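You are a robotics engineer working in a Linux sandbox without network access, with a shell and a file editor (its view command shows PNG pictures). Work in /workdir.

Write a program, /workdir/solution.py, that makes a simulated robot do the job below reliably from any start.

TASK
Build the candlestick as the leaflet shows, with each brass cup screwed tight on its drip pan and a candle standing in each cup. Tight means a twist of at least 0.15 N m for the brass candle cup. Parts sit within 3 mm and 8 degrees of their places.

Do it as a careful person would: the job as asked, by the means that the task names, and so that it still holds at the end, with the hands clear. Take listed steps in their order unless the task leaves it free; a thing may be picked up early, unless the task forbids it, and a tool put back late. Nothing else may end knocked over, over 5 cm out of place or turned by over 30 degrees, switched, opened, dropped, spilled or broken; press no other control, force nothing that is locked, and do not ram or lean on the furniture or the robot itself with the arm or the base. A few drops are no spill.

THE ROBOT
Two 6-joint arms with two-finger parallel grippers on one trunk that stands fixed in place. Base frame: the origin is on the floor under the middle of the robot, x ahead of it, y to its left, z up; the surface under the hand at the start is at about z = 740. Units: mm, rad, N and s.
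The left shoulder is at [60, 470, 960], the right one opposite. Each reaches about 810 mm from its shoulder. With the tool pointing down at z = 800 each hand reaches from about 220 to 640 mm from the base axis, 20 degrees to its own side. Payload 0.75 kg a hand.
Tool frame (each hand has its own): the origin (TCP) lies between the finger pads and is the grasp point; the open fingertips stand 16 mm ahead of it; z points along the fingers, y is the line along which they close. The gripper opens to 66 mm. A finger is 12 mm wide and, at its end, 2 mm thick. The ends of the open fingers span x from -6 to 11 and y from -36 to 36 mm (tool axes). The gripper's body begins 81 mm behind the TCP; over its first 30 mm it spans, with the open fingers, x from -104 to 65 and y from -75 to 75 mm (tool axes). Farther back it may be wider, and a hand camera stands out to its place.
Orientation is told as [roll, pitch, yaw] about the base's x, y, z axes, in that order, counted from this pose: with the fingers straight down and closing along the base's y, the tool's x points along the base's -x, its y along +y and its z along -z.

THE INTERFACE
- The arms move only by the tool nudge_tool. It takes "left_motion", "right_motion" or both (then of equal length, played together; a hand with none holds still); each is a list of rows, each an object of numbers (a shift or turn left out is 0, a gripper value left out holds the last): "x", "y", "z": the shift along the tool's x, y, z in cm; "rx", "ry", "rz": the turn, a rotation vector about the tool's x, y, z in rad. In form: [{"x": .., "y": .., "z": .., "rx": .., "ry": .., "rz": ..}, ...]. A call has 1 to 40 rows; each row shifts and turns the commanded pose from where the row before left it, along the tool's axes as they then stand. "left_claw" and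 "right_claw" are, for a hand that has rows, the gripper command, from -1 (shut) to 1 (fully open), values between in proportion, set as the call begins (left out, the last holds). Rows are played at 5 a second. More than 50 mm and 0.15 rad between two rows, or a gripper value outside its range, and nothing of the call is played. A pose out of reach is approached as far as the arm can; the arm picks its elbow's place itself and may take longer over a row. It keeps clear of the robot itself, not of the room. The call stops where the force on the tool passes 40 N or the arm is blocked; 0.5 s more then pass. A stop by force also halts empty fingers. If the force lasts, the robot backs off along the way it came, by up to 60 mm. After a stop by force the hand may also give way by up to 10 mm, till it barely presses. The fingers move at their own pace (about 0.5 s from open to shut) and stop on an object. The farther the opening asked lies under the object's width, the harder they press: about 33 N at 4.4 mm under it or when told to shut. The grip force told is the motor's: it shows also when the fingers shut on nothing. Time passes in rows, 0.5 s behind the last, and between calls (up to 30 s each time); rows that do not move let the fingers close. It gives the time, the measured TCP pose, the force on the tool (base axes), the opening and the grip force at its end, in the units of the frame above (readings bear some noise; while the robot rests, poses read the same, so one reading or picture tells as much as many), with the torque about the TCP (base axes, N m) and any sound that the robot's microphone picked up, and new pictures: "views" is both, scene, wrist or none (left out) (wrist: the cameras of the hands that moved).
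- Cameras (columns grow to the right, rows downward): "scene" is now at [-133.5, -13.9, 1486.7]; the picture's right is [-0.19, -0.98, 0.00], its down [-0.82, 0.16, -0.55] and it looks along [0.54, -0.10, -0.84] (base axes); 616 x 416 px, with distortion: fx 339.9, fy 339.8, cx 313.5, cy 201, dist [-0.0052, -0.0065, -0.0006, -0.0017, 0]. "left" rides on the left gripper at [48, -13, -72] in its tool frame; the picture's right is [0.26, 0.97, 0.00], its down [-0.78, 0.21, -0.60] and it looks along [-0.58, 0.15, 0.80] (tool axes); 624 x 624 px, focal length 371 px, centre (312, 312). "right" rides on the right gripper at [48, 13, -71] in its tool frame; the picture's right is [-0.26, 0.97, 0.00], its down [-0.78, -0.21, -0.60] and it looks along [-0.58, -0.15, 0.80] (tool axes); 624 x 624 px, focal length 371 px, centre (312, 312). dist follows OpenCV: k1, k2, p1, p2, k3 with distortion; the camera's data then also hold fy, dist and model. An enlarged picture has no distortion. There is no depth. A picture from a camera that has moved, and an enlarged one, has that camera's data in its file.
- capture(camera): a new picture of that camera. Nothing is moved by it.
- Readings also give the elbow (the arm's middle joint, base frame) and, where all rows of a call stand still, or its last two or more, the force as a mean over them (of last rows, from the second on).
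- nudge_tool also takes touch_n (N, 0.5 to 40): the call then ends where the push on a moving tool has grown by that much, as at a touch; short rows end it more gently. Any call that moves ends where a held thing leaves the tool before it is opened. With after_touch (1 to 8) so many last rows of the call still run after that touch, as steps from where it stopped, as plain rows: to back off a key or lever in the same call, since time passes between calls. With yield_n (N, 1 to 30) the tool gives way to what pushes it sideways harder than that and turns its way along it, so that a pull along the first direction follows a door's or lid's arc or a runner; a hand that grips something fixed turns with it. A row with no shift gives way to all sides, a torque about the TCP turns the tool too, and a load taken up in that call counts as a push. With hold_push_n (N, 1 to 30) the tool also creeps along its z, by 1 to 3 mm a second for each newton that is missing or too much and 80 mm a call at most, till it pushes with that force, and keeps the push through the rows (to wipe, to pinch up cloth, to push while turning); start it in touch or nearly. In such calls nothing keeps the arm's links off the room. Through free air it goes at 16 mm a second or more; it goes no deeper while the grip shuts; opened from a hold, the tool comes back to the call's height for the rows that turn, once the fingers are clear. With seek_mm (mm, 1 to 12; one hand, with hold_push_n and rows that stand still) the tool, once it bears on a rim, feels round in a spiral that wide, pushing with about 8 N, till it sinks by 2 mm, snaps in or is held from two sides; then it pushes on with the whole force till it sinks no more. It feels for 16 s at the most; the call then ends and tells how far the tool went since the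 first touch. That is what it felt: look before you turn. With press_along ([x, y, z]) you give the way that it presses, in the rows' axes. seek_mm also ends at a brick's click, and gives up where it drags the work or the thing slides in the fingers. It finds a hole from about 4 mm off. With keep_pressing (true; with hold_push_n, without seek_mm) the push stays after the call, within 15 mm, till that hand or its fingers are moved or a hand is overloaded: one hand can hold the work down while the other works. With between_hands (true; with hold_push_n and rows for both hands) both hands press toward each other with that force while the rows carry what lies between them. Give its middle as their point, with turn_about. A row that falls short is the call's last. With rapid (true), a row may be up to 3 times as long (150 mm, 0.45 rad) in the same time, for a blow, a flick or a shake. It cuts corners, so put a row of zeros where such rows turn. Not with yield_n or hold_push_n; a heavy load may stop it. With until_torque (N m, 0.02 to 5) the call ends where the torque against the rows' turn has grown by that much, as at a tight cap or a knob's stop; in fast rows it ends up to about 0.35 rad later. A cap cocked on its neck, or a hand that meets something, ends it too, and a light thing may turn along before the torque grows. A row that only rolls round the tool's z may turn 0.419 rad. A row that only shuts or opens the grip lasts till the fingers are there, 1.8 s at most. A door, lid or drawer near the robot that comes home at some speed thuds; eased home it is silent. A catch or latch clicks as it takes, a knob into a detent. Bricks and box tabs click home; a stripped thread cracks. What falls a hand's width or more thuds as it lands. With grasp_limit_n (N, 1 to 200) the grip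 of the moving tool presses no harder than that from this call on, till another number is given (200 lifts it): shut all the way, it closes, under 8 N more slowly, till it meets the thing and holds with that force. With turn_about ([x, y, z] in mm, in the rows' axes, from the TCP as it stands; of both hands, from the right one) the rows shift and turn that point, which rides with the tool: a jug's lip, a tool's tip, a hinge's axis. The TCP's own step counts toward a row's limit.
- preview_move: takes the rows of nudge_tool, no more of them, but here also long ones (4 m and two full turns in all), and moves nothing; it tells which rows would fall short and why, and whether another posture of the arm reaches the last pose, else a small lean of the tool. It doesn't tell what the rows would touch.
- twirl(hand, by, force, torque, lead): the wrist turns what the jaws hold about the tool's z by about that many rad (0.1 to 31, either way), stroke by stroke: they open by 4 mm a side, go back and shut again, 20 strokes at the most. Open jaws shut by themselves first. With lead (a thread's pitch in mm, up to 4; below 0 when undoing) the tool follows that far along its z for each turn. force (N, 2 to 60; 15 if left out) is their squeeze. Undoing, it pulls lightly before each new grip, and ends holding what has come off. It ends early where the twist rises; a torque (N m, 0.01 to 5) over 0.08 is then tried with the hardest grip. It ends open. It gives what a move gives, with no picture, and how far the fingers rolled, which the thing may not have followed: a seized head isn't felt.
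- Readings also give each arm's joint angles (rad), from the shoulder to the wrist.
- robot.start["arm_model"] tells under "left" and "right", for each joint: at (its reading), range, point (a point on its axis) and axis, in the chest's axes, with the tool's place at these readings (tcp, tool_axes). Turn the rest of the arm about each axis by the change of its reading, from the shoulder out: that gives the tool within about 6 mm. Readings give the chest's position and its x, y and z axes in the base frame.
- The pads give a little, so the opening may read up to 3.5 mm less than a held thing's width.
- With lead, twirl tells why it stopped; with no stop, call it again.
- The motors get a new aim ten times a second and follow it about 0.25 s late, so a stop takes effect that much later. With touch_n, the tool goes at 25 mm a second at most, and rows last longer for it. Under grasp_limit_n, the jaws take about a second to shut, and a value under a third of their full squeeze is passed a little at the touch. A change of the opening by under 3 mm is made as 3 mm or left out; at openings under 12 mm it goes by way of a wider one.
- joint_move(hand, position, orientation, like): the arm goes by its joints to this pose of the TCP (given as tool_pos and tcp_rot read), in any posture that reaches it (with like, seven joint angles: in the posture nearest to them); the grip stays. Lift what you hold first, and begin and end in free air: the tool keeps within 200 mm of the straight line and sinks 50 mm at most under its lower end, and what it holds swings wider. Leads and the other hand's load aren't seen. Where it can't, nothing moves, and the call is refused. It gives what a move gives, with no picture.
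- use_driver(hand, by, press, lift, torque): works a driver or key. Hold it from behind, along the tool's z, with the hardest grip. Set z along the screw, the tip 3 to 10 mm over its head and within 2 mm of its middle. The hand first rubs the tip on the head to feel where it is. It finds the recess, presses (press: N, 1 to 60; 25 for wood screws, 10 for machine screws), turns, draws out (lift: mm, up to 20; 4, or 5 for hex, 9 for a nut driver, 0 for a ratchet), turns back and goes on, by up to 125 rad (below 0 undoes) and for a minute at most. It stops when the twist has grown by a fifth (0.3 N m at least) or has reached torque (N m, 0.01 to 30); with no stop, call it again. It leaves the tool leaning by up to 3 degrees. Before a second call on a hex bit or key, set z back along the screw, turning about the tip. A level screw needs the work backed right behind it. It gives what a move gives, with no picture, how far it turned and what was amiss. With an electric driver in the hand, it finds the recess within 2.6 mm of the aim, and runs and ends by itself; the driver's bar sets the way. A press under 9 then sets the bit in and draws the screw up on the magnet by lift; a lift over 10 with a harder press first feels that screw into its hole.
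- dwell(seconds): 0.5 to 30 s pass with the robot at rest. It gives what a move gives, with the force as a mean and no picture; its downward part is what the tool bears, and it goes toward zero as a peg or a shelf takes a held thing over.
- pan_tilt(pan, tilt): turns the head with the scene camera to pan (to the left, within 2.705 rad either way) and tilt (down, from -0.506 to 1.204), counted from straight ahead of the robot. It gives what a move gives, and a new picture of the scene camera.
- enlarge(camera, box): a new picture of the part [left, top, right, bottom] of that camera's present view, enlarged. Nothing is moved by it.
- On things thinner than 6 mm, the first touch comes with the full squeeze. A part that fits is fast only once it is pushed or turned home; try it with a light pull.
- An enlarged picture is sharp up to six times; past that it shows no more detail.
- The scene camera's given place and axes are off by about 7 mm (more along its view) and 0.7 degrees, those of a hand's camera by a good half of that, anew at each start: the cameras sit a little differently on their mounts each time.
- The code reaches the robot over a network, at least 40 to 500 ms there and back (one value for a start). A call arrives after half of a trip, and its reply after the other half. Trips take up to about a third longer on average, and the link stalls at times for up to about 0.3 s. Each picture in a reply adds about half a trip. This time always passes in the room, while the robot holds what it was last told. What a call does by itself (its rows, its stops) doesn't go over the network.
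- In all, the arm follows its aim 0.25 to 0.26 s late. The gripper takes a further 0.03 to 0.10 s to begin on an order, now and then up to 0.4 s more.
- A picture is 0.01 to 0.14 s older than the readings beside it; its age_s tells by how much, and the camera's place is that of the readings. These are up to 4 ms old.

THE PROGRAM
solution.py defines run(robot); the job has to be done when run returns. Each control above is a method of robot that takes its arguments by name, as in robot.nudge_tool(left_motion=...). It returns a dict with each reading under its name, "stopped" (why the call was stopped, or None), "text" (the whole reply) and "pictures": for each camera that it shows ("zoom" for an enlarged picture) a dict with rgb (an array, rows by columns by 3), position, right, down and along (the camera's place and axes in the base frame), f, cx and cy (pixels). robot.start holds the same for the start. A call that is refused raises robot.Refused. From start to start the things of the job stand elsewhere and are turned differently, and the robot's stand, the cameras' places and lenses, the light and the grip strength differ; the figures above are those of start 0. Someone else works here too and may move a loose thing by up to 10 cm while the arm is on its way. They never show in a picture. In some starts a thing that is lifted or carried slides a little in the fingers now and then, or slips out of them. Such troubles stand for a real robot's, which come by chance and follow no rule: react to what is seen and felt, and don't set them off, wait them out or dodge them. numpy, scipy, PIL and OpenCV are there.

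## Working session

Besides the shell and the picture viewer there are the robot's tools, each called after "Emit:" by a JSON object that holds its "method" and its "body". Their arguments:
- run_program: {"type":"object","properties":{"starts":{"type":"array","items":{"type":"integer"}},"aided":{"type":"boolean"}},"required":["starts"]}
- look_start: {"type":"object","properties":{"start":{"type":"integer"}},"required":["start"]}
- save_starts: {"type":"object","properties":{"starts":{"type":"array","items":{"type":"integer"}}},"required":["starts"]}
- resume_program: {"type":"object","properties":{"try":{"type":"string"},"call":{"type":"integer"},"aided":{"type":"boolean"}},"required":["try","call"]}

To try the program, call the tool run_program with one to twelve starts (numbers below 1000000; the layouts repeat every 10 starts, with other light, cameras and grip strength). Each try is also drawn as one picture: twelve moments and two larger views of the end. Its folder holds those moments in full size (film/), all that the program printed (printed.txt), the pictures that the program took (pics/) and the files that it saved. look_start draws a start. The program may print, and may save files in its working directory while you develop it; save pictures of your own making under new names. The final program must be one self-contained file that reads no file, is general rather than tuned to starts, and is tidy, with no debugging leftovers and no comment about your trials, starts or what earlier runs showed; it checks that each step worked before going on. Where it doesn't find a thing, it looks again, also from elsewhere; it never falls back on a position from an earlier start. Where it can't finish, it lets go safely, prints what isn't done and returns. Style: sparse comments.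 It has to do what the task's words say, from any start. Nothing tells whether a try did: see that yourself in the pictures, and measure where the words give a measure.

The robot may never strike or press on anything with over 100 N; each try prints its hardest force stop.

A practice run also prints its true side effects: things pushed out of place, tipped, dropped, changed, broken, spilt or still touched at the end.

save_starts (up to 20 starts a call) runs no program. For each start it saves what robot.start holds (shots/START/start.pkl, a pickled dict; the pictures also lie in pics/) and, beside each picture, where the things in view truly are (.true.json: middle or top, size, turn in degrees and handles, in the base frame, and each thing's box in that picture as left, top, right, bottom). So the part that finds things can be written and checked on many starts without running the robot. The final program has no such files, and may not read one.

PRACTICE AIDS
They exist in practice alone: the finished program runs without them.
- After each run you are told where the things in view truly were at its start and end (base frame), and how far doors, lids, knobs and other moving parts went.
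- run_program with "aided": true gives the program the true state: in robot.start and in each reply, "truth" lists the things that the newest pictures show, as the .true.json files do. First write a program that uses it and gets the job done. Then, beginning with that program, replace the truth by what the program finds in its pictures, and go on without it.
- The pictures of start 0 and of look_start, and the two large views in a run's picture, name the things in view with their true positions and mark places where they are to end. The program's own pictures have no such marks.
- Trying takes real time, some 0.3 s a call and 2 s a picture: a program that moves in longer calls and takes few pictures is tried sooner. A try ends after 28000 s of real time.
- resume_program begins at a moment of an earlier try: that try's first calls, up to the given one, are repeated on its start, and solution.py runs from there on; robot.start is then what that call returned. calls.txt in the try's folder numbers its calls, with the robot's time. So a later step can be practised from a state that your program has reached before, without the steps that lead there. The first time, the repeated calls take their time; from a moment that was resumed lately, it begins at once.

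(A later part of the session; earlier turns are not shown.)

```bash
cd /workdir; cat dev/f_belief.py dev/g_hand.py
```

```text
# ---------------------------------------------------------------- one Kalman filter over hands, cameras and parts

def adjoint(T):
    A = np.kron(np.eye(2), T[:3, :3])
    A[:3, 3:] = np.cross(T[:3, 3], T[:3, :3].T).T
    return A


def variances(*sigmas):
    return np.diag(np.square(sigmas))


class Belief:
    def __init__(self):
        self.P, self.nodes = np.zeros((0, 0)), []

    def add(self, node, size):
        self.nodes.append(node)
        self.P = np.pad(self.P, (0, size))
        return slice(len(self.P) - size, len(self.P))

    def between(self, viewer, node):
        """Frame of the node in the viewer's, its Jacobian and its covariance."""
        T = inv(viewer.T) @ node.T
        A = node.jacobian() - adjoint(inv(T)) @ viewer.jacobian()
        return T, A, A @ self.P @ A.T

    def fuse(self, viewer, node, fit, noise, gate=np.inf):
        T, A, S = self.between(viewer, node)
        gain = np.linalg.inv(np.eye(6) + fit.H @ (S + noise))
        pull = gain @ (fit.H @ untwist(inv(T) @ fit.T) + fit.v)
        if pull @ (S + noise) @ pull > gate:
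            return False
        PA = self.P @ A.T
        for n in self.nodes:
            n.correct(PA[n.at] @ pull)
        self.P -= PA @ gain @ fit.H @ PA.T
        self.P = (self.P + self.P.T) / 2
        return True


class Node:
    """A frame told in its parent's, or in the base frame."""

    def __init__(self, belief, parent, local, cov):
        self.belief, self.at = belief, belief.add(self, 6)
        self.put(parent, local, cov)

    def put(self, parent, local, cov):
        self.parent, self.local = parent, local
        self.belief.P[self.at] = self.belief.P[:, self.at] = 0
        self.loosen(cov)

    def loosen(self, cov):
        self.belief.P[self.at, self.at] += cov

    def forget(self, keep, cov):
        """Lets an error that wanders with the posture decay towards zero."""
        self.local = twist(keep * untwist(self.local))
        self.belief.P[self.at] *= keep
        self.belief.P[:, self.at] *= keep
        self.loosen((1 - keep ** 2) * cov)

    def correct(self, d):
        self.local = self.local @ twist(d)

    @property
    def T(self):
        return self.local if self.parent is None else self.parent.T @ self.local

    def jacobian(self):
        J = np.zeros((6, len(self.belief.P))) if self.parent is None else adjoint(inv(self.local)) @ self.parent.jacobian()
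        J[:, self.at] += np.eye(6)
        return J


class Linkage:
    """An arm whose joints' zeros and whose shoulder lie a little off."""

    def __init__(self, belief, hand):
        self.belief, self.hand, self.at = belief, hand, belief.add(self, 9)
        self.q, self.bias = np.zeros(6), np.zeros(9)
        belief.P[self.at, self.at] = variances(0.02, 0.006, 0.008, 0.05, 0.03, 0.05, 4, 4, 3)

    def correct(self, d):
        self.bias = self.bias + d

    def pose(self, q):
        T = forward(self.hand, q + self.bias[:6])
        T[..., :3, 3] += self.bias[6:]
        return T

    def solve(self, T):
        return backward(self.hand, frames(T[..., :3, 3] - self.bias[6:], T[..., :3, :3])) - self.bias[:6]

    @property
    def T(self):
        return self.pose(self.q)

    def jacobian(self):
        J, T = np.zeros((6, len(self.belief.P))), self.T
        D = inv(T) @ self.pose(self.q + 1e-6 * np.eye(6))
        J[:, self.at] = np.c_[np.c_[D[:, :3, 3], D[:, 2, 1], D[:, 0, 2], D[:, 1, 0]].T / 1e-6, np.r_[T[:3, :3].T, np.zeros((3, 3))]]
        return J


class Part(Node):
    """A part: on the table (no parent), in a hand, or on the candlestick."""

    def __init__(self, belief, kind):
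        super().__init__(belief, None, np.eye(4), np.zeros((6, 6)))
        self.kind, self.known, self.mounted, self.turn_known = kind, False, False, False

    def lay(self, T, shift, turn):
        self.put(None, T, in_own_axes(T, (shift, shift, 0.15, 0.003, 0.003, turn if self.kind.symmetry or rest_of(T) == LYING else 0.003)))
        self.known, self.mounted = True, False

    @property
    def spheres(self):
        return spheres_at(self.kind, self.T)

    @property
    def middle(self):
        return apply(self.T, self.kind.shape.middle)


def model_noise(view, shape, T):
    """What a fit may be off by, because the shape is known only so well."""
    sight = T[:3, :3].T @ apply(T, shape.middle)
    error = shape.roughness + 0.3 * norm(sight) / view.f
    depth = np.r_[sight * error / shape.radius, 0, 0, 0]
    return variances(*[error] * 3, *[1.5 * error / shape.radius] * 3) + np.outer(depth, depth)

# ---------------------------------------------------------------- moving a hand

class Trouble(Exception):
    """A step did not go as planned."""


SLACK = variances(0.3, 0.3, 0.3, 0.0012, 0.0012, 0.0012)


class Hand:
    """Plays joint paths as rows, with the joints' friction fed forward."""

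    def __init__(self, robot, belief, name):
        self.robot, self.name, self.held = robot, name, None
        self.linkage = Linkage(belief, name)
        self.flange = Node(belief, self.linkage, frame((2.7, 0, 0)), variances(1.5, 1.5, 1.5, 0.005, 0.005, 0.005))
        self.tool = Node(belief, self.flange, np.eye(4), SLACK)
        self.command = read_pose(robot.start, name)
        mount = inv(self.command @ self.flange.local) @ View.of(robot.start["pictures"][name]).T
        self.camera = Node(belief, self.tool, mount, variances(5, 5, 7, 0.006, 0.006, 0.006))
        self.side, self.trim, self.opening = np.zeros(6, int), np.zeros(6), 66.0
        self.read(robot.start)

    def read(self, reply):
        self.reply, self.width = reply, reply[self.name + "_gripper_width"]
        q = backward(self.name, read_pose(reply, self.name))
        self.tool.forget(np.exp(-norm(q - self.q) / 0.6), SLACK)
        self.linkage.q = q

    @property
    def q(self):
        return self.linkage.q

    @property
    def T(self):
        return self.tool.T

    def pose(self, q):
        return self.linkage.pose(q) @ self.flange.local @ self.tool.local

    def solve(self, T):
        return self.linkage.solve(T @ inv(self.flange.local @ self.tool.local))

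    def lead(self, q, side):
        """How far the command has to lead each joint while it goes up (side 1) or down (side 0)."""
        reach = UPPER * np.cos(q[1]) + FORE * np.cos(q[1] + q[2])
        leads = np.array([[-2.3, -3 - 0.085 * reach, -13.5, -2.5, -4, -3], [2.3, 1.5, 1.5, 2.5, 1, 3]]) / 1000
        return leads[side, np.arange(6)] + self.trim

    def timed(self, path, pace):
        """The joint path cut into rows, eased at both ends."""
        path = np.vstack([self.q] + list(path))
        dense = np.vstack([np.linspace(a, b, int(np.abs(b - a).max() / 0.05) + 2) for a, b in zip(path, path[1:])])
        T = forward(self.name, dense)
        turn = np.linalg.norm(np.diff(T[:, :3, :3], axis=0), axis=(1, 2)) / np.sqrt(2)
        effort = np.maximum(np.linalg.norm(np.diff(T[:, :3, 3], axis=0), axis=1) / 42, turn / 0.135)
        total = np.r_[0, np.cumsum(np.maximum(effort, np.abs(np.diff(dense, axis=0)).max(1) / 0.17) + 1e-9)] / pace
        steps = np.ones(int(total[-1] + 0.8) + 1)
        steps[0] *= 0.6
        steps[-1] *= 0.3
        at = np.cumsum(steps) * total[-1] / steps.sum()
        return np.stack([np.interp(at, total, dense[:, j]) for j in range(6)], 1)

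    def rows_to(self, T):
        move = untwist(inv(self.command) @ T)
        count, rows, start = int(max(norm(move[:3]) / 49, norm(move[3:]) / 0.148)) + 1, [], self.command
        for k in range(1, count + 1):
            following = blend(start, T, k / count)
            d = untwist(inv(self.command) @ following) * [0.1, 0.1, 0.1, 1, 1, 1]
            rows.append(dict(zip(("x", "y", "z", "rx", "ry", "rz"), map(float, d))))
            self.command = following
        return rows

    def play(self, rows, opening=None, look=False, **options):
        self.opening = self.opening if opening is None else float(np.clip(opening, 0, 66))
        for first in range(0, len(rows), 40):
            views = {"views": "wrist"} if look and first + 40 >= len(rows) else {}
            self.read(self.robot.nudge_tool(**{self.name + "_motion": rows[first:first + 40],
                                               self.name + "_claw": self.opening / 33 - 1}, **views, **options))
            if self.reply["stopped"]:
                self.command = read_pose(self.reply, self.name)
                break
        return self.reply["stopped"]

    def follow(self, path, pace=1.0, opening=None, look=False, free=True):
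        """Goes through the joint path; in free air, what is missed at its end trims the leads."""
        u, last, moved, rows = backward(self.name, self.command), self.q, np.zeros(6, bool), []
        for q in self.timed(path, pace):
            going = np.abs(q - last) > 4e-4
            self.side, last = np.where(going, q > last, self.side), np.where(going, q, last)
            moved |= going
            rows += self.rows_to(forward(self.name, np.where(moved, q + self.lead(q, self.side), u)))
        stopped = self.play(rows + [{"z": 0.0}] * (2 if look else 1), opening, look)
        miss = q - self.q
        if stopped:
            raise Trouble("the %s hand was stopped: %s" % (self.name, stopped))
        if free:
            self.trim += moved * np.clip(miss, -0.03, 0.03)

    def line(self, A, B):
        """Joint path of a straight move of the tool."""
        count = int(max(norm(B[:3, 3] - A[:3, 3]) / 12, norm(rot_log(A[:3, :3].T @ B[:3, :3])) / 0.08)) + 1
        return self.solve(np.array([blend(A, B, k / count) for k in range(1, count + 1)]))

    def go(self, T, pace=0.5, **options):
        path = self.line(self.T, T)
        if leeway(path).min() < -0.12:
            raise Trouble("a move is beyond the %s hand's reach" % self.name)
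        self.follow(path, pace, **options)

    def grip(self, opening, look=False):
        self.play([{"z": 0.0}] * 3, opening, look)
        return self.width

    def step(self, dq, look=False):
        """A short move of the joints, on top of the present command."""
        side = np.where(np.abs(dq) > 3e-4, dq > 0, self.side)
        u = backward(self.name, self.command) + dq + self.lead(self.q, side) - self.lead(self.q, self.side)
        if side[1] > self.side[1]:
            u[1] = min(u[1], self.q[1] + dq[1] + 0.008)
        self.side = side
        start, end = self.command, forward(self.name, u)
        rows = self.rows_to(blend(start, end, 0.6)) + self.rows_to(end)
        if self.play(rows + [{"z": 0.0}], look=look):
            raise Trouble("the %s hand was stopped: %s" % (self.name, self.reply["stopped"]))

    def descent(self, point, down, sideways):
        """The joint step that lowers a point of the tool and shifts it; the big joints are not reversed for a little."""
        dq = self.solve(shifted(self.T, -down * UP)) - self.q
        J = ((self.pose(self.q + 1e-5 * np.eye(6)) - self.T) @ np.r_[point, 1])[:, :3].T / 1e-5
        weights = np.array([0.2, 0, 0, 1, 1, 0])
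        for j in (1, 2):
            if (dq[j] > 0) != self.side[j] and abs(J[2, j] * dq[j]) < 0.45 * down:
                dq[3 - j] += np.clip(dq[j] * J[2, j] / J[2, 3 - j], -0.005, 0.005)
                dq[j] = 0
                break
        miss, J = sideways[:2] - J[:2] @ dq, J[:2] * weights
        return dq + np.clip(J.T @ np.linalg.solve(J @ J.T + 100 * np.eye(2), miss) * weights, -0.02, 0.02)

    def sink(self, point, target, stride=3.5, within=None, give=6.0):
        """Lowers a point of the tool to the target in short steps, steering if `within` is given; false if it is held up."""
        lag = 0.0
        for _ in range(int((apply(self.T, point) - target)[2] / stride) + 5):
            miss = target - apply(self.T, point)
            if miss[2] > -0.8 and (within is None or norm(miss[:2]) < within):
                break
            down = -miss[2] / np.ceil((-miss[2] - 0.79) / stride) if miss[2] <= -0.8 else 0.0
            self.step(self.descent(point, down, miss * (0.8 if within else 0)))
            lag = max(0.0, lag + down + (apply(self.T, point) - target)[2] + miss[2])
            if lag > give:
                return False
        return True

    def roll(self, angle, pace=1.0, rest=0, **options):
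        """Turns the last joint alone."""
        count = int(abs(angle) / (0.41 * pace)) + 1
        self.command = self.command @ frame(R=rot_z(angle))
        self.side[5] = angle > 0
        self.play([{"rz": float(angle / count)}] * count + [{"z": 0.0}] * rest, **options)

    def felt_twist(self):
        return -float(np.dot(self.reply[self.name + "_wrist_torque"], self.T[:3, 2]))
```

```bash
cd /workdir; cat dev/h_plan.py dev/i_eyes.py
```

```text
# ---------------------------------------------------------------- room around the gripper

# Boxes in the tool frame: x from, x to, half width (for the fingers: beyond their inner face), z from, z to, whether it widens backwards.
FINGERS = np.array([(-5, 5, 1.5, -40, 16, 1), (-31, 21, 32, -80, -40, 0)])
BODY = np.array([(-33, 30, 76, -106, -78, 0), (-108, -30, 28, -140, -95, 0), (26, 64, 30, -100, -64, 0), (-42, 42, 42, -245, -100, 0)])
PLATFORM_FRONT, PLATFORM_TOP = 160.0, 845.0
NOTHING = np.zeros((0, 4))


def box_gap(G, boxes, spheres):
    """For each tool frame, the least distance between the boxes and the spheres."""
    low, high = G[:, :3, 3].min(0) - (260, 260, 90), G[:, :3, 3].max(0) + (260, 260, 300)
    spheres = spheres[((spheres[:, :3] > low) & (spheres[:, :3] < high)).all(1)].astype(np.float32)
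    if not len(spheres):
        return np.full(len(G), 99.0)
    G = G.astype(np.float32)
    x, y, z = (G[:, :3, :3].transpose(0, 2, 1) @ (spheres[:, :3].T - G[:, :3, 3:])).transpose(1, 0, 2)
    y, least = np.abs(y), np.float32(1e6)
    for x0, x1, half, z0, z1, widens in boxes.astype(np.float32):
        level = np.clip(z, z0, z1)
        if widens:
            x0, x1, half = x0 - 0.346 * (z1 - level), x1 + 0.209 * (z1 - level), half + 0.407 * (z1 - level)
        least = np.minimum(least, ((x - np.clip(x, x0, x1)) ** 2 + np.maximum(y - half, 0) ** 2) * (1 - 0.14 * widens) + (z - level) ** 2)
    return (np.sqrt(least) - spheres[:, 3]).min(1).astype(float)


def room(hand, q, opening, spheres, between=NOTHING, load=NOTHING):
    """Least clearance at each posture; `between` may lie between the fingers, `load` rides in the tool frame."""
    G = hand.pose(q)
    boxes = np.vstack([FINGERS + (0, 0, opening / 2, 0, 0, 0), BODY])
    X = G[:, :3, :3] @ np.vstack([grid(b[:2], (-b[2], b[2]), b[3:5]) for b in boxes[1:]]).T + G[:, :3, 3:]
    gaps = [box_gap(G, boxes, spheres), box_gap(G, BODY, between), 1.5 * (X[:, 2].min(1) - TABLE),
            np.maximum(X[:, 0] - PLATFORM_FRONT, X[:, 2] - PLATFORM_TOP).min(1)]
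    elbow, wrist, _ = links(hand.name, q + hand.linkage.bias[:6])
    tall = np.vstack([spheres, between])
    tall = tall[tall[:, 2] + tall[:, 3] > min(wrist[:, 2].min(), elbow[:, 2].min()) - 80]
    if len(tall):
        along, offset = (elbow - wrist)[:, None] / FORE, tall[:, :3] - wrist[:, None]
        offset = offset - along * np.clip((offset * along).sum(2, keepdims=True), 0, FORE)
        gaps.append((np.linalg.norm(offset, axis=2) - tall[:, 3] - 45).min(1))
    if len(load):
        for_each = [np.c_[apply(T, load[:, :3]), load[:, 3]] for T in G]
        gaps.append([min(gap(L, spheres[np.abs(spheres[:, :3] - L[0, :3]).max(1) < 190]), (L[:, 2] - L[:, 3]).min() - TABLE + 8) for L in for_each])
    return np.min(gaps, 0)


def raised(hand, T, level):
    """The tool frame lifted to that height, and drawn in where the arm is too short."""
    T = shifted(T, UP * max(level - T[2, 3], 0))
    w = T[:3, 3] - WRIST * T[:3, 2] - SHOULDER[hand.name]
    excess = norm(w[:2]) - np.sqrt(max(592 ** 2 - w[2] ** 2, 1e4))
    return shifted(T, -max(excess, 0) * unit(w * (1, 1, 0))) if T[2, 3] <= level + 1 else T


def route(hand, goal, opening, spheres, load=NOTHING):
    """The lowest joint path to the goal that keeps clear of the spheres."""
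    start, end, best = hand.T, hand.solve(goal), (-1e9, None)
    for level in (0, 835, 865, 900, 940, 990, 1050, 1110):
        if 0 < level < min(start[2, 3], goal[2, 3]) + 5:
            continue
        up = hand.line(start, raised(hand, start, level)) if level else [hand.q]
        down = hand.line(goal, raised(hand, goal, level))[::-1] if level else [end]
        path = np.vstack([hand.q, up, np.linspace(up[-1], down[0], int(np.abs(up[-1] - down[0]).max() / 0.035) + 2), down, end])
        X = hand.pose(path)[:, :3, 3]
        gaps = room(hand, path, opening, spheres, load=load)
        needed = np.minimum.reduce([np.full(len(X), 20.0), gaps[0] - 2 + 0.25 * np.linalg.norm(X - X[0], axis=1),
                                    gaps[-1] - 2 + 0.25 * np.linalg.norm(X - X[-1], axis=1)])
        spare = min((gaps - needed).min(), 200 * (leeway(path).min() - min(leeway(path[[0, -1]]).min(), 0) + 0.06))
        if spare >= 0:
            return path
        best = max(best, (spare, path), key=lambda b: b[0])
    if best[0] < -9:
        raise Trouble("no free way for the %s hand" % hand.name)
    return best[1]


class Ground:
    """Where the table is bare, and spheres over whatever else stands on it, from the scene camera's view."""
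    STEP = 14.0

    def __init__(self, view, colours, bodies):
        covered = view.silhouette(bodies)
        bare = cv2.morphologyEx(colours.bare.astype(np.uint8), cv2.MORPH_OPEN, np.ones((3, 3), np.uint8))
        _, labels, sizes, _ = cv2.connectedComponentsWithStats(bare, connectivity=4)
        self.top = np.zeros_like(bare)
        cv2.fillConvexPoly(self.top, cv2.convexHull(cv2.findNonZero(np.uint8(labels == 1 + sizes[1:, 4].argmax()))), 1)
        bright = colours.light > 1.24
        near = cv2.dilate(covered, np.ones((7, 7), np.uint8)) | cv2.dilate(covered, np.ones((19, 19), np.uint8)) & ~(colours.coloured | bright)
        inner = cv2.erode(self.top, np.ones((13, 13), np.uint8)) > 0
        clutter = (near == 0) & (bare == 0) & (inner | bright | colours.coloured & (colours.light > 0.6))
        clutter = cv2.morphologyEx(np.uint8(clutter), cv2.MORPH_OPEN, np.ones((5, 5), np.uint8))
        self.clutter = cv2.morphologyEx(clutter, cv2.MORPH_CLOSE, np.ones((9, 9), np.uint8))
        self.bright = cv2.morphologyEx(np.uint8(bright & (clutter > 0)), cv2.MORPH_CLOSE, np.ones((45, 45), np.uint8))
        self.view = View(self.top[..., None], view.f, *view.c, view.T)
        self.cells = np.stack(np.meshgrid(*[np.arange(a, b, self.STEP) for a, b in BENCH.T], [TABLE], indexing="ij"), -1)[:, :, 0]
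        self.refresh(view.T)

    def marked(self, mask, X):
        uv = np.clip(np.round(self.view.project(X)).astype(int), 0, (self.view.w - 1, self.view.h - 1))
        return mask[uv[..., 1], uv[..., 0]] > 0

    def refresh(self, camera):
        self.view.T = camera
        above = self.cells[:, :, None] + UP * np.array([2, 8, 14, 21, 28, 35])[:, None]
        height = 7 * np.cumprod(self.marked(self.clutter, above), 2).sum(2)
        tall = self.marked(self.bright, above).all(2) & (self.cells[..., 0] > 640) & self.marked(self.top, self.cells - (25, 0, 0))
        fronts = (tall & (np.cumsum(tall, 0) == 1))[:, ::2]
        low = self.cells[height > 0] + UP * (height[height > 0, None] - 7)
        high = [self.cells[:, ::2][fronts] + (26, 0, z) for z in range(20, 330, 36)]
        self.spheres = np.vstack([balls(low, 7), balls(np.vstack(high), 30)])

    def carries(self, X, radius):
        rim = X[..., None, :] * (1, 1, 0) + ring(radius, TABLE, 12)
        return (self.marked(self.top, rim) & on_bench(rim)).all(-1)


# ---------------------------------------------------------------- grasps

Grasp = namedtuple("Grasp", "G height width opening")


class Grasps:
    """Tool frames in the part's own frame; grasps of one family differ only by a turn that leaves the part the same."""

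    def __init__(self, kind, spins, leans, heights, ahead, width, margin, roll=0.0):
        self.width, self.opening = width, min(width + margin, 66)
        table = grid(spins, sorted({s * lean for lean in leans for s in (1, -1)}), heights)
        R = turns(2, np.radians(table[:, 0])) @ turns(1, np.radians(table[:, 1])) @ DOWNWARD @ rot_z(roll)
        G = frames(UP * table[:, 2:] - ahead * R[..., 2], R)
        clear = box_gap(G, BODY, kind.spheres) > 5
        self.G, self.table = G[clear], table[clear]

    def __getitem__(self, i):
        return Grasp(self.G[i], self.table[i, 2], self.width, self.opening)

    @lru_cache(None)
    def families(self, symmetry):
        keys = np.c_[self.table[:, 0] % (360 / symmetry) if symmetry else 0 * self.table[:, 0], self.table[:, 1:]]
        return np.unique(keys, axis=0, return_inverse=True)[1].ravel()


@lru_cache(None)
def grasp_sets(kind, rest):
    """The usual grasps, then those for far or cramped places."""
    height, ahead, width, spins = kind.grip
    if kind is FOOT:
        return [Grasps(kind, spins, (20, 28, 36, 44, 50), (60, 75, 90), ahead, width, 26)]
    if rest == UPRIGHT:
        fine = np.arange(0, 360, 7.5) if len(spins) > 8 else np.add.outer(spins, (-7, 0, 7)).ravel()
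        heights = (height, height + {CANDLE: 8, CUP: 4, SPACER: 5}.get(kind, 0))
        return [Grasps(kind, spins, (0, 10, 20, 28, 36, 44, 50, 56), [height], ahead, width, 17),
                Grasps(kind, fine, (0, 6, 12, 18, 24, 29) + tuple(range(33, 61, 3)), set(heights), ahead, width, 10)]
    if rest == UPSIDE_DOWN:
        return [Grasps(kind, spins, (124, 130, 136), [kind.height / 2], ahead, width, 17)]
    spins, ahead = spins if kind.symmetry == 2 else ROUND, max(ahead, 19.8 - kind.side)
    sets = [Grasps(kind, spins, (44, 50, 56, 62, 75, 90, 105, 120), [height], ahead, width, 17),
            Grasps(kind, spins, range(48, 140, 6), (0.7 * height, height, 1.17 * height), ahead, width, 9)]
    if kind in (CUP, SPACER):
        sets.append(Grasps(kind, range(0, 360, 6), [90], [kind.height / 2], ahead, kind.height, 12, np.pi / 2))
    return sets


def rate(hand, G, grasp, spheres, hover, between=NOTHING, wanted=True, lenience=0.0):
    """Cost of working at each tool frame, coming from `hover` away; infinite where it can't be done."""
    cost = np.full(len(G), np.inf)
    tilt = np.arccos(np.clip(-G[:, 2, 2], -1, 1))
    index = np.flatnonzero(wanted & (tilt < 1.1 + lenience) & (np.abs(G[:, 2, 1]) < 0.2 + 0.05 * lenience))
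    G, tilt = G[index], tilt[index]
    q, above = hand.solve(G), hand.solve(frames(G[:, :3, 3] + np.broadcast_to(hover, (len(cost), 3))[index], G[:, :3, :3]))
    spare = np.minimum(leeway(q), leeway(above)) + 0.012 * lenience
    ok = (spare > 0) & (np.abs(q - above).max(1) < 0.8 + lenience)
    if ok.any():
        gaps = room(hand, np.vstack([q[ok], above[ok]]), grasp.opening, spheres, between).reshape(2, -1).min(0) + 2 * lenience
        glance = np.arccos(np.clip(0.58 * G[ok, 2, 0] - 0.8 * G[ok, 2, 2], -1, 1))
        cost[index[ok]] = np.where(gaps > min(0.26 * (grasp.opening - grasp.width), 4.5), (tilt[ok] / 0.7) ** 2 + 0.04 / (spare[ok] + 0.03)
                                   + 2 * np.maximum(glance - 0.65, 0) ** 2 + (10 / np.maximum(gaps, 2)) ** 1.5, np.inf)
    return cost


def best_pair(first, second, families):
    """The cheapest two grasps of one family: their cost and their indices."""
    least = np.full(families.max() + 1, np.inf)
    np.minimum.at(least, families, second)
    i = (first + least[families]).argmin()
    return first[i] + least[families[i]], i, np.where(families == families[i], second, np.inf).argmin()

# ---------------------------------------------------------------- keeping track of the parts

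class Eyes:
    """Holds the belief about the parts and feeds it from the cameras."""

    def __init__(self, robot):
        self.robot, self.belief = robot, Belief()
        self.hands = [Hand(robot, self.belief, name) for name in HANDS]
        self.parts = [Part(self.belief, kind) for kind in KINDS for _ in range(kind.count)]
        self.foot = self.parts[0]
        self.scene = self.ground = None
        self.missed, self.doubtful = [], False

    def of_kind(self, kind):
        return [p for p in self.parts if p.kind is kind]

    def lose(self, part, how):
        part.known = False
        self.missed.append((part.kind, part.T))
        raise Trouble("the %s %s" % (part.kind.name, how))

    def obstacles(self, *but):
        return np.vstack([self.ground.spheres] + [p.spheres for p in self.parts if p.known and p not in but])

    def bodies(self, viewer, *but):
        camera = inv(viewer.T)
        bodies = [(p.kind.shape, camera @ p.T) for p in self.parts if p.known and p not in but]
        for hand in self.hands:
            if viewer is hand.camera:
                bodies += [(blades(hand.width), camera @ hand.T), (roots(hand.width), camera @ hand.T)]
        return [(shape, T) for shape, T in bodies if shape.stuff == BLACK or apply(T, shape.middle)[2] > 10]

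    def overview(self):
        """The whole work area, stitched from enlarged pictures of the scene camera."""
        if self.scene is None:
            self.wide = View.of(self.robot.pan_tilt(pan=0.0, tilt=0.88)["pictures"]["scene"])
            self.scene = Node(self.belief, None, self.wide.T, variances(8, 8, 14, 0.014, 0.014, 0.014))
        wide, pics = self.wide, []
        for near, far in ((BENCH[0, 0] - 15, 470), (440, BENCH[1, 0] + 50)):
            uv = wide.project([(x, y, TABLE) for x in (near, far) for y in BENCH[:, 1]])
            low, high = np.maximum(uv.min(0), 0), np.minimum(uv.max(0), (wide.w, wide.h))
            edges = np.linspace(low[0], high[0], 4)
            for left, right in zip(edges, edges[1:]):
                box = [max(int(left) - 3, 0), int(low[1]), min(int(right) + 3, wide.w), int(high[1])]
                pics.append(self.robot.enlarge(camera="scene", box=box)["pictures"]["zoom"])
        view = View.stitched(pics, 1100)
        view.T = self.scene.T
        return view

    def picture(self, hand):
        pic = hand.reply.get("pictures", {}).pop(hand.name, None) or self.robot.capture(camera=hand.name)["pictures"][hand.name]
        view = View.of(pic)
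        view.T = hand.camera.T
        return view

    def adopt(self, view, viewer, anyhow=False, region=BENCH, colours=None):
        """Looks in the picture for the parts whose place is not known, resting as usual or anyhow."""
        lost = [p for p in self.parts if not p.known and not (anyhow and p.kind is RACK)]
        wanted = {p.kind: (sum(o.kind is p.kind for o in lost), rests_of(p.kind, anyhow)) for p in lost}
        fingers = [b for b in self.bodies(viewer) if b[0].stuff == BLACK]
        phantoms = [(kind, T) for kind, T in self.missed if sum(k is kind and norm((F - T)[:3, 3]) < 8 for k, F in self.missed) == 2]
        found = detect(view, wanted, [(p.kind, p.T) for p in self.parts if p.known] + phantoms, fingers, region, colours) if lost else []
        for sighting in found:
            part = next(p for p in self.of_kind(sighting.kind) if not p.known)
            part.lay(sighting.T, 40, 0.3)
            part.turn_known = False
            self.belief.fuse(viewer, part, sighting.fit, model_noise(view, part.kind.shape, sighting.fit.T))
        view.T = viewer.T

    def blur(self, view, shape, T, S):
        """How far off in pixels the outline may be, as a whole and at its ends."""
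        sight = T[:3, :3].T @ apply(T, shape.middle)
        J = (np.eye(3) - np.outer(unit(sight), unit(sight))) @ np.c_[np.eye(3), np.cross(np.eye(3), shape.middle).T]
        ends = shape.radius * np.sqrt(np.trace(S[3:, 3:]) + unit(sight) @ S[:3, :3] @ unit(sight) / norm(sight) ** 2)
        return np.sqrt(np.linalg.eigvalsh(J @ S @ J.T)[-1]) * view.f / norm(sight), ends * view.f / norm(sight)

    def measure(self, view, viewer, part, doubt=None, least=0.5):
        """Fits the part where it is expected, give or take `doubt`; tells the fit, and believes a good one."""
        shape = part.kind.shape
        T, _, S = self.belief.between(viewer, part)
        hiding = overlapping(view, shape, T, self.bodies(viewer, part))
        noise, extra = model_noise(view, shape, T), np.zeros((6, 6)) if doubt is None else doubt
        starts = [T]
        if part.kind.symmetry == 4 and not part.turn_known and part.parent is None and view.f > 1.6 * norm(T[:3, 3]):
            starts, extra = [T @ frame(R=rot_z(a)) for a in (0, 0.26, -0.26, 0.52, -0.52, 0.78)], extra + variances(0, 0, 0, 0, 0, 0.2)
        whole, ends = self.blur(view, shape, T, S + extra)
        reach = float(np.clip(3 + ends, 4, 9))
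        fits = [fit_edges(view, [(shape, np.eye(4))], start, np.linalg.inv(S + extra + noise), hiding,
                          min(3 * whole, 70) if whole > 1.7 else 0, (reach, 0.7 * reach, 3, 2)) for start in starts]
        fit = max(fits, key=lambda f: f.share)
        if fit.share >= least and fit.count >= 18:
            part.loosen(extra)
            fit.believed = self.belief.fuse(viewer, part, fit, noise, 40)
            part.turn_known |= len(starts) > 1 and fit.believed
        view.T = viewer.T
        return fit

    def in_view(self, view, farthest):
        camera, seen = inv(view.T), []
        for p in self.parts:
            P = apply(camera, p.middle)
            if p.known and P[2] > 20 and norm(P) < farthest + p.kind.shape.radius:
                if view.inside(view.pixel(P), -0.5 * p.kind.shape.radius * view.f / P[2]):
                    seen.append((norm(P) - p.kind.shape.radius, p))
        return [p for _, p in sorted(seen, key=lambda s: s[0])]

    def orient(self, view, viewer):
        """Puts the camera right by all loose parts at once, while its own place is too vague for single fits."""
        parts = [p for p in self.in_view(view, 520) if p.parent is None]
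        if not parts:
            return
        anchor = min(parts, key=lambda p: norm(view.project(p.middle) - view.c))
        T, _, S = self.belief.between(viewer, anchor)
        whole, _ = self.blur(view, anchor.kind.shape, T, S)
        if whole > 7 and len(parts) > 2:
            group = [(p.kind.shape, inv(anchor.T) @ p.T) for p in parts]
            fingers = [b for b in self.bodies(viewer) if b[0].stuff == BLACK]
            fit = max((fit_edges(view, group, frame(R=rot_z(roll)) @ T, np.linalg.inv(S + variances(2, 2, 2, 0.01, 0.01, 0.01)), fingers,
                                 min(3 * whole, 75), (14, 10, 7, 5, 4, 3)) for roll in (0, -0.05, 0.05)), key=lambda f: f.count)
            if fit.share > 0.25:
                self.belief.fuse(viewer, anchor, fit, variances(2, 2, 2, 0.008, 0.008, 0.008))
                view.T = viewer.T

    def look(self, hand, *sought):
        """Updates what the hand's camera sees; true if all the sought parts are found."""
        view = self.picture(hand)
        self.orient(view, hand.camera)
        others = [p for p in self.in_view(view, 380) if p not in sought and p is not hand.held][:7]
        fits = {p: self.measure(view, hand.camera, p, least=0.5 if p in sought else 0.6) for p in list(sought) + others}
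        for part in sought:
            for shift, turn in ((2, 0.06), (6, 0.2)):
                if not fits[part].believed or fits[part].share < 0.7:
                    lean = turn if part.parent else 0.003
                    doubt = in_own_axes(part.local, (shift, shift, shift if part.parent else 0.2, lean, lean, turn))
                    again = self.measure(view, hand.camera, part, doubt, max(0.55, fits[part].share + 0.1))
                    fits[part] = again if again.believed else fits[part]
        self.view, self.fits = view, fits
        return all(fits[p].believed for p in sought)

    def check_fingers(self, hand, view):
        """Finds where the camera sits on the hand from the fingers' outline."""
        T = inv(hand.camera.local)
        fit = max((fit_edges(view, [(blades(hand.width), np.eye(4))], shifted(T, (0, 0, dz)), spread(8, 8, 8, 0.005, 0.005, 0.005),
                             [(roots(hand.width), shifted(T, (0, 0, dz)))], 40, (16, 10, 6, 4, 3, 2)) for dz in (-10, -3, 4, 11)),
                  key=lambda f: f.share)
        good = fit.share > 0.75 and self.belief.fuse(hand.camera, hand.tool, fit, variances(0.2, 0.2, 0.3, 0.002, 0.002, 0.002))
        view.T = hand.camera.T
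        return good
```

```bash
cd /workdir; cat dev/j_skills.py
```

```text
# ---------------------------------------------------------------- picking up, setting down, fitting on

class Slot:
    """A place on the candlestick: on which part, where on it, and how far above it a part first meets its guide."""

    def __init__(self, kind, carrier, local, entry):
        self.kind, self.carrier, self.local, self.entry, self.part, self.done = kind, carrier, local, entry, None, False

    def planned(self, site):
        return site if self.carrier is None else self.carrier.planned(site) @ self.local

    @property
    def T(self):
        return self.carrier.part.T @ self.local


PAN_FLOOR, CUP_FLOOR = 3.0, 11.9
STROKE, TIGHT = 2.7, 0.3
PLAY = {BALL: (0.4, 0.4, 0.3, 0.01, 0.01, 0.06), SPACER: (0.4, 0.4, 0.4, 0.015, 0.015, 0.06),
        LONG: (0.4, 0.4, 0.4, 0.015, 0.015, 0.06), SHORT: (0.4, 0.4, 0.5, 0.015, 0.015, 0.06),
        PAN: (0.5, 0.5, 0.3, 0.015, 0.015, 0.003), CUP: (0.3, 0.3, 0.5, 0.01, 0.01, 0.003), CANDLE: (1, 1, 1.5, 0.03, 0.03, 0.003)}


def make_slots():
    """The leaflet's places in its order, the foot first."""
    slots, z = [Slot(FOOT, None, np.eye(4), 0)], POST_BASE
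    for kind, thickness, turn in ((BALL, 40, 0), (LONG, LONG.hub, 0), (SPACER, 34, 0), (SHORT, SHORT.hub, np.pi / 2)):
        slots.append(Slot(kind, slots[0], frame(UP * z, rot_z(turn)), POST_TOP - z))
        z += thickness
    studs = [(arm, (s * arm.kind.reach, 0, arm.kind.seat), arm.kind.stud) for arm in (slots[2], slots[4]) for s in (1, -1)]
    studs.append((slots[4], (0, 0, SHORT.hub), POST_TOP - z))
    cups = [Slot(CUP, arm, frame(at + UP * PAN_FLOOR), length - PAN_FLOOR) for arm, at, length in studs]
    return (slots + [Slot(PAN, arm, frame(at), length) for arm, at, length in studs] + cups
            + [Slot(CANDLE, cup, frame(UP * CUP_FLOOR), CUP.height - CUP_FLOOR) for cup in cups])


def hover_over(kind, G, T):
    """Where the open fingers wait before they go down round a part, from the grasp."""
    if kind is FOOT:
        return -42 * G[..., :3, 2] * (1, 1, 0) / np.linalg.norm(G[..., :2, 2], axis=-1, keepdims=True) + 14 * UP
    top = (spheres_at(kind, T) @ (0, 0, 1, 1)).max()
    return UP * np.maximum(top + 32 - G[..., 2, 3], 42)[..., None]


class Skills(Eyes):
    def __init__(self, robot):
        super().__init__(robot)
        self.slots = make_slots()
        self.slots[0].part = self.foot
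        self.parked = set()

    def parking(self, hand):
        side = np.sign(SHOULDER[hand.name][1])
        return frame((280, side * 500, 1060), rot_z(side * 0.13) @ DOWNWARD)

    def park(self, hand):
        if hand.name not in self.parked:
            self.travel(hand, self.parking(hand), alone=False)
            self.parked.add(hand.name)

    def travel(self, hand, goal, opening=None, look=False, alone=True):
        for other in self.hands if alone else ():
            if other is not hand:
                self.park(other)
        self.parked.discard(hand.name)
        load = spheres_at(hand.held.kind, hand.held.local) if hand.held else NOTHING
        path = route(hand, goal, hand.width if hand.held else max(hand.width, opening or 0), self.obstacles(hand.held), load)
        hand.follow(path, 0.8 if hand.held else 1.0, opening, look)

    def pick(self, hand, part, grasp):
        """Takes the part and lifts it; false if it turns out to lie otherwise than planned."""
        planned = part.T
        hover = hover_over(part.kind, planned @ grasp.G, planned)
        self.travel(hand, shifted(planned @ grasp.G, hover), grasp.opening, look=True)
        if not self.look(hand, part):
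            self.lose(part, "is not where it was")
        change, G = untwist(inv(planned) @ part.T), part.T @ grasp.G
        if norm(change[:3]) > 8 or norm(change[3:]) > 0.17 or rate(hand, G[None], grasp, self.obstacles(part), hover, lenience=1) > 99:
            return False
        if norm((hand.T[:3, 3] - hover - G[:3, 3])[:2]) > 4:
            hand.go(shifted(G, 0.8 * hover))
        held_at = apply(inv(grasp.G), UP * grasp.height)
        if grasp.opening < grasp.width + 13:
            hand.go(shifted(G, 0.55 * hover))
            hand.sink(held_at, apply(G, held_at) + 0.4 * hover, 4.5, 0.9)
        else:
            hand.go(shifted(G, 9 * UP))
        hand.sink(held_at, apply(G, held_at), 4.5, 0.9)
        if not -4 < hand.grip(0) - grasp.width < 2.5:
            hand.grip(grasp.opening)
            part.loosen(in_own_axes(part.T, (4, 4, 0, 0, 0, 0.1 * bool(part.kind.symmetry))))
            part.turn_known = False
            raise Trouble("the fingers did not shut on the %s" % part.kind.name)
        local, hand.origin = inv(hand.T) @ part.T, part.T
        local[1, 3] -= apply(local, UP * grasp.height)[1]
        part.put(hand.tool, local, in_own_axes(local, (1.0, 0.3, 1.0, 0.012, 0.035, 0.03)))
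        hand.held, hand.grasp, hand.unloaded = part, grasp, hand.trim.copy()
        if part.kind is not FOOT:
            hand.go(shifted(hand.T, 30 * UP))
        return True

    def feel_hold(self, hand):
        part = hand.held
        if hand.width < hand.grasp.width - 6:
            part.put(None, part.T, np.zeros((6, 6)))
            hand.held, hand.trim = None, hand.unloaded
            self.lose(part, "slipped out of the fingers")

    def check_hold(self, hand, *sought):
        self.feel_hold(hand)
        hand.held.loosen(in_own_axes(hand.held.local, (0.3, 0.05, 0.3, 0.003, 0.015, 0.003)))
        return self.look(hand, hand.held, *sought)

    def let_go(self, hand, opening=None):
        part, T = hand.held, hand.held.T
        hand.grip(opening or hand.grasp.opening - 1)
        hand.held, hand.trim = None, hand.unloaded
        return part, T

    def set_down(self, hand, goal):
        part = hand.held
        self.travel(hand, shifted(goal @ inv(part.local), 24 * UP), look=True)
        self.check_hold(hand)
        G = goal @ inv(part.local)
        hand.go(shifted(G, 8 * UP))
        hand.sink(np.zeros(3), G[:3, 3] - 1.0 * UP, give=4)
        self.leave(hand)

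    def leave(self, hand):
        """Opens the fingers on a part that stands on the table, and sees that it does."""
        part, T = self.let_go(hand)
        G = hand.T
        part.lay(rested(part.kind, T), 1.5, 0.04)
        hand.go(shifted(G, hover_over(part.kind, G, part.T)), look=True)
        if not self.look(hand, part):
            self.lose(part, "did not stay where it was put")

    def retreat(self, hand):
        """Lifts the hand, and what it holds, clear of whatever is right under it."""
        low = hand.held.spheres if hand.held else balls([hand.T[:3, 3]], 16)
        below = self.around(hand.held.T if hand.held else hand.T, hand.held)[1]
        lift = (below @ (0, 0, 1, 1)).max(initial=TABLE + 20) + 15 - (low @ (0, 0, 1, -1)).min()
        if lift > 0:
            hand.go(raised(hand, hand.T, hand.T[2, 3] + lift))

    def around(self, T, *but):
        """The obstacles apart from those on the axis of T, and those on it."""
        spheres = self.obstacles(*but)
        on_axis = np.linalg.norm(spheres[:, :2] - T[:2, 3], axis=1) < 23
        return spheres[~on_axis], spheres[on_axis]

    def shake(self, how=1.0):
        """Allows for what a touch may have done to the candlestick."""
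        self.foot.loosen(variances(0.4, 0.4, 0, 0, 0, 0.008) * how ** 2)
        for slot in self.slots[1:]:
            if slot.part is not None and slot.kind is not CUP:
                sigmas = np.array(PLAY[slot.kind]) / 2
                sigmas[5] *= how if slot.kind.symmetry == 2 else 1
                slot.part.loosen(variances(*sigmas))

    def line_up(self, hand, slot, spin):
        """Brings the held part just over its guide; gives the tool frame for each height of the part over its place."""
        part, carrier = hand.held, slot.carrier.part
        at = lambda lift: slot.T @ frame(UP * lift, spin) @ inv(part.local)
        over = at(slot.entry + 22)
        spheres, between = self.around(slot.T, part)
        for back in (34, 20, 0):
            aside = shifted(over, -back * unit(over[:3, 0] * (1, 1, 0)))
            q = hand.solve(aside[None])
            if leeway(q)[0] > 0.01 and room(hand, q, hand.width, spheres, between, spheres_at(part.kind, part.local))[0] > 8:
                break
        self.travel(hand, aside, look=True)
        self.check_hold(hand, carrier)
        if not any(fit.believed for p, fit in self.fits.items() if p.mounted or p is self.foot):
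            self.doubtful = True
            raise Trouble("the candlestick is not where it was")
        if not self.fits[part].believed:
            raise Trouble("the %s is not seen in the fingers" % part.kind.name)
        hand.go(at(slot.entry + 21))
        hand.go(at(slot.entry + 12), look=True)
        self.check_hold(hand, carrier)
        hand.sink(part.local[:3, 3], apply(slot.T, UP * (slot.entry + 2)), within=0.45)
        return at

    def height_over(self, part, slot):
        return apply(inv(slot.T), part.T[:3, 3])[2]

    def fit_on(self, hand, slot, spin):
        """Lowers the held part over its post or stud, or into its cup, and lets go."""
        part = hand.held
        for _ in range(4):
            at = self.line_up(hand, slot, spin)
            _, between = self.around(slot.T, part)
            lowest = next(lift for lift in np.arange(-2.0, 200, 2) if box_gap(at(lift)[None], BODY, between)[0] > 5)
            guided = max(slot.entry - (27 if slot.entry > 25 else 6), lowest)
            hand.sink(part.local[:3, 3], apply(slot.T, UP * guided), within=1.5)
            stuck = self.height_over(part, slot) > max(guided, 0) + 2.5
            if not stuck:
                hand.sink(part.local[:3, 3], apply(slot.T, UP * lowest), 14 if guided > 25 else 4, give=4)
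                stuck = self.height_over(part, slot) > max(lowest, 0) + 3.5
            self.shake()
            if not stuck:
                break
            hand.go(at(slot.entry + 22))
        else:
            raise Trouble("the %s would not go on" % part.kind.name)
        self.let_go(hand)
        self.settle(hand, part, slot, spin)

    def mount(self, part, slot, spin):
        part.put(slot.carrier.part, slot.local @ frame(R=spin), variances(*PLAY[part.kind]))
        part.mounted, slot.part = True, part

    def unmount(self, slot):
        part, slot.part, slot.done = slot.part, None, False
        part.put(None, part.T, np.zeros((6, 6)))
        part.mounted = False
        return part

    def settle(self, hand, part, slot, spin):
        """Draws the open hand back and sees that the part sits in its place."""
        self.mount(part, slot, spin)
        G = hand.T
        top = max((s[2] + s[3] for s in self.around(slot.T)[1]))
        hand.go(shifted(G, 22 * UP), look=True)
        seen = self.look(hand, part) or self.fits[part].points < 30
        hand.go(shifted(G, UP * max(top + 30 - G[2, 3], 30)))
        error = untwist(inv(slot.local @ frame(R=spin)) @ part.local)
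        if not seen or abs(error[2]) > 3 or norm(error[:2]) > 6 or norm(error[3:5]) > 0.12:
            raise Trouble("the %s does not sit in its place" % part.kind.name)
        slot.done = True

    def screw_on(self, hand, slot, spin):
        """Sets the cup on its stud and gives it the first turn without letting go."""
        part = hand.held
        q = hand.solve(slot.T @ frame(UP * (slot.entry + 10), spin) @ inv(part.local))
        spin = rot_z(q[5] + STROKE) @ spin
        for _ in range(4):
            at = self.line_up(hand, slot, spin)
            hand.sink(part.local[:3, 3], apply(slot.T, UP * 3.5), 2.5, within=1.2, give=3)
            self.shake()
            hand.roll(STROKE - hand.q[5], 0.7, look=True)
            if self.check_hold(hand) and self.height_over(part, slot) < slot.entry - 3.3:
                break
            hand.roll(-STROKE - hand.q[5])
            hand.go(at(slot.entry + 22))
        else:
            raise Trouble("the cup would not go on its stud")
        self.let_go(hand, 36)
        self.mount(part, slot, np.eye(3))
        part.local = shifted(part.local, 3.5 * UP)
        self.tighten(hand, slot)

    def tighten(self, hand, slot):
        """Turns the cup stroke by stroke, with the open fingers round it, until the wrist feels it tight."""
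        part, axis = slot.part, -hand.flange.local[:3, 3]
        for stroke in range(10):
            hand.roll(-STROKE - hand.q[5], look=True)
            self.shake()
            part.loosen(variances(0, 0, 0.8, 0, 0, 0))
            self.look(hand, part)
            target = apply(part.T, UP * (CUP.grip[0] + CUP.grip[1]))
            if (target - apply(hand.T, axis))[2] > 4:
                hand.go(shifted(hand.T, target + 4 * UP - apply(hand.T, axis)))
            hand.sink(axis, target, within=1.2)
            if not -3 < hand.grip(0) - CUP.grip[2] < 2:
                hand.grip(44)
                hand.go(shifted(hand.T, 45 * UP))
                self.lose(self.unmount(slot), "came off its stud")
            hand.roll(STROKE - hand.q[5], until_torque=0.17)
            twist_felt = hand.felt_twist()
            for _ in range(6 if hand.reply["stopped"] or twist_felt > 0.15 else 0):
                if twist_felt < TIGHT and hand.q[5] < STROKE + 0.1:
                    hand.roll(0.09, rest=2)
                    twist_felt = max(twist_felt, hand.felt_twist())
            hand.grip(36)
            if twist_felt > 0.85 * TIGHT:
                break
        else:
            raise Trouble("the cup does not come tight")
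        self.shake(2.5)
        self.settle(hand, part, slot, np.eye(3))
```

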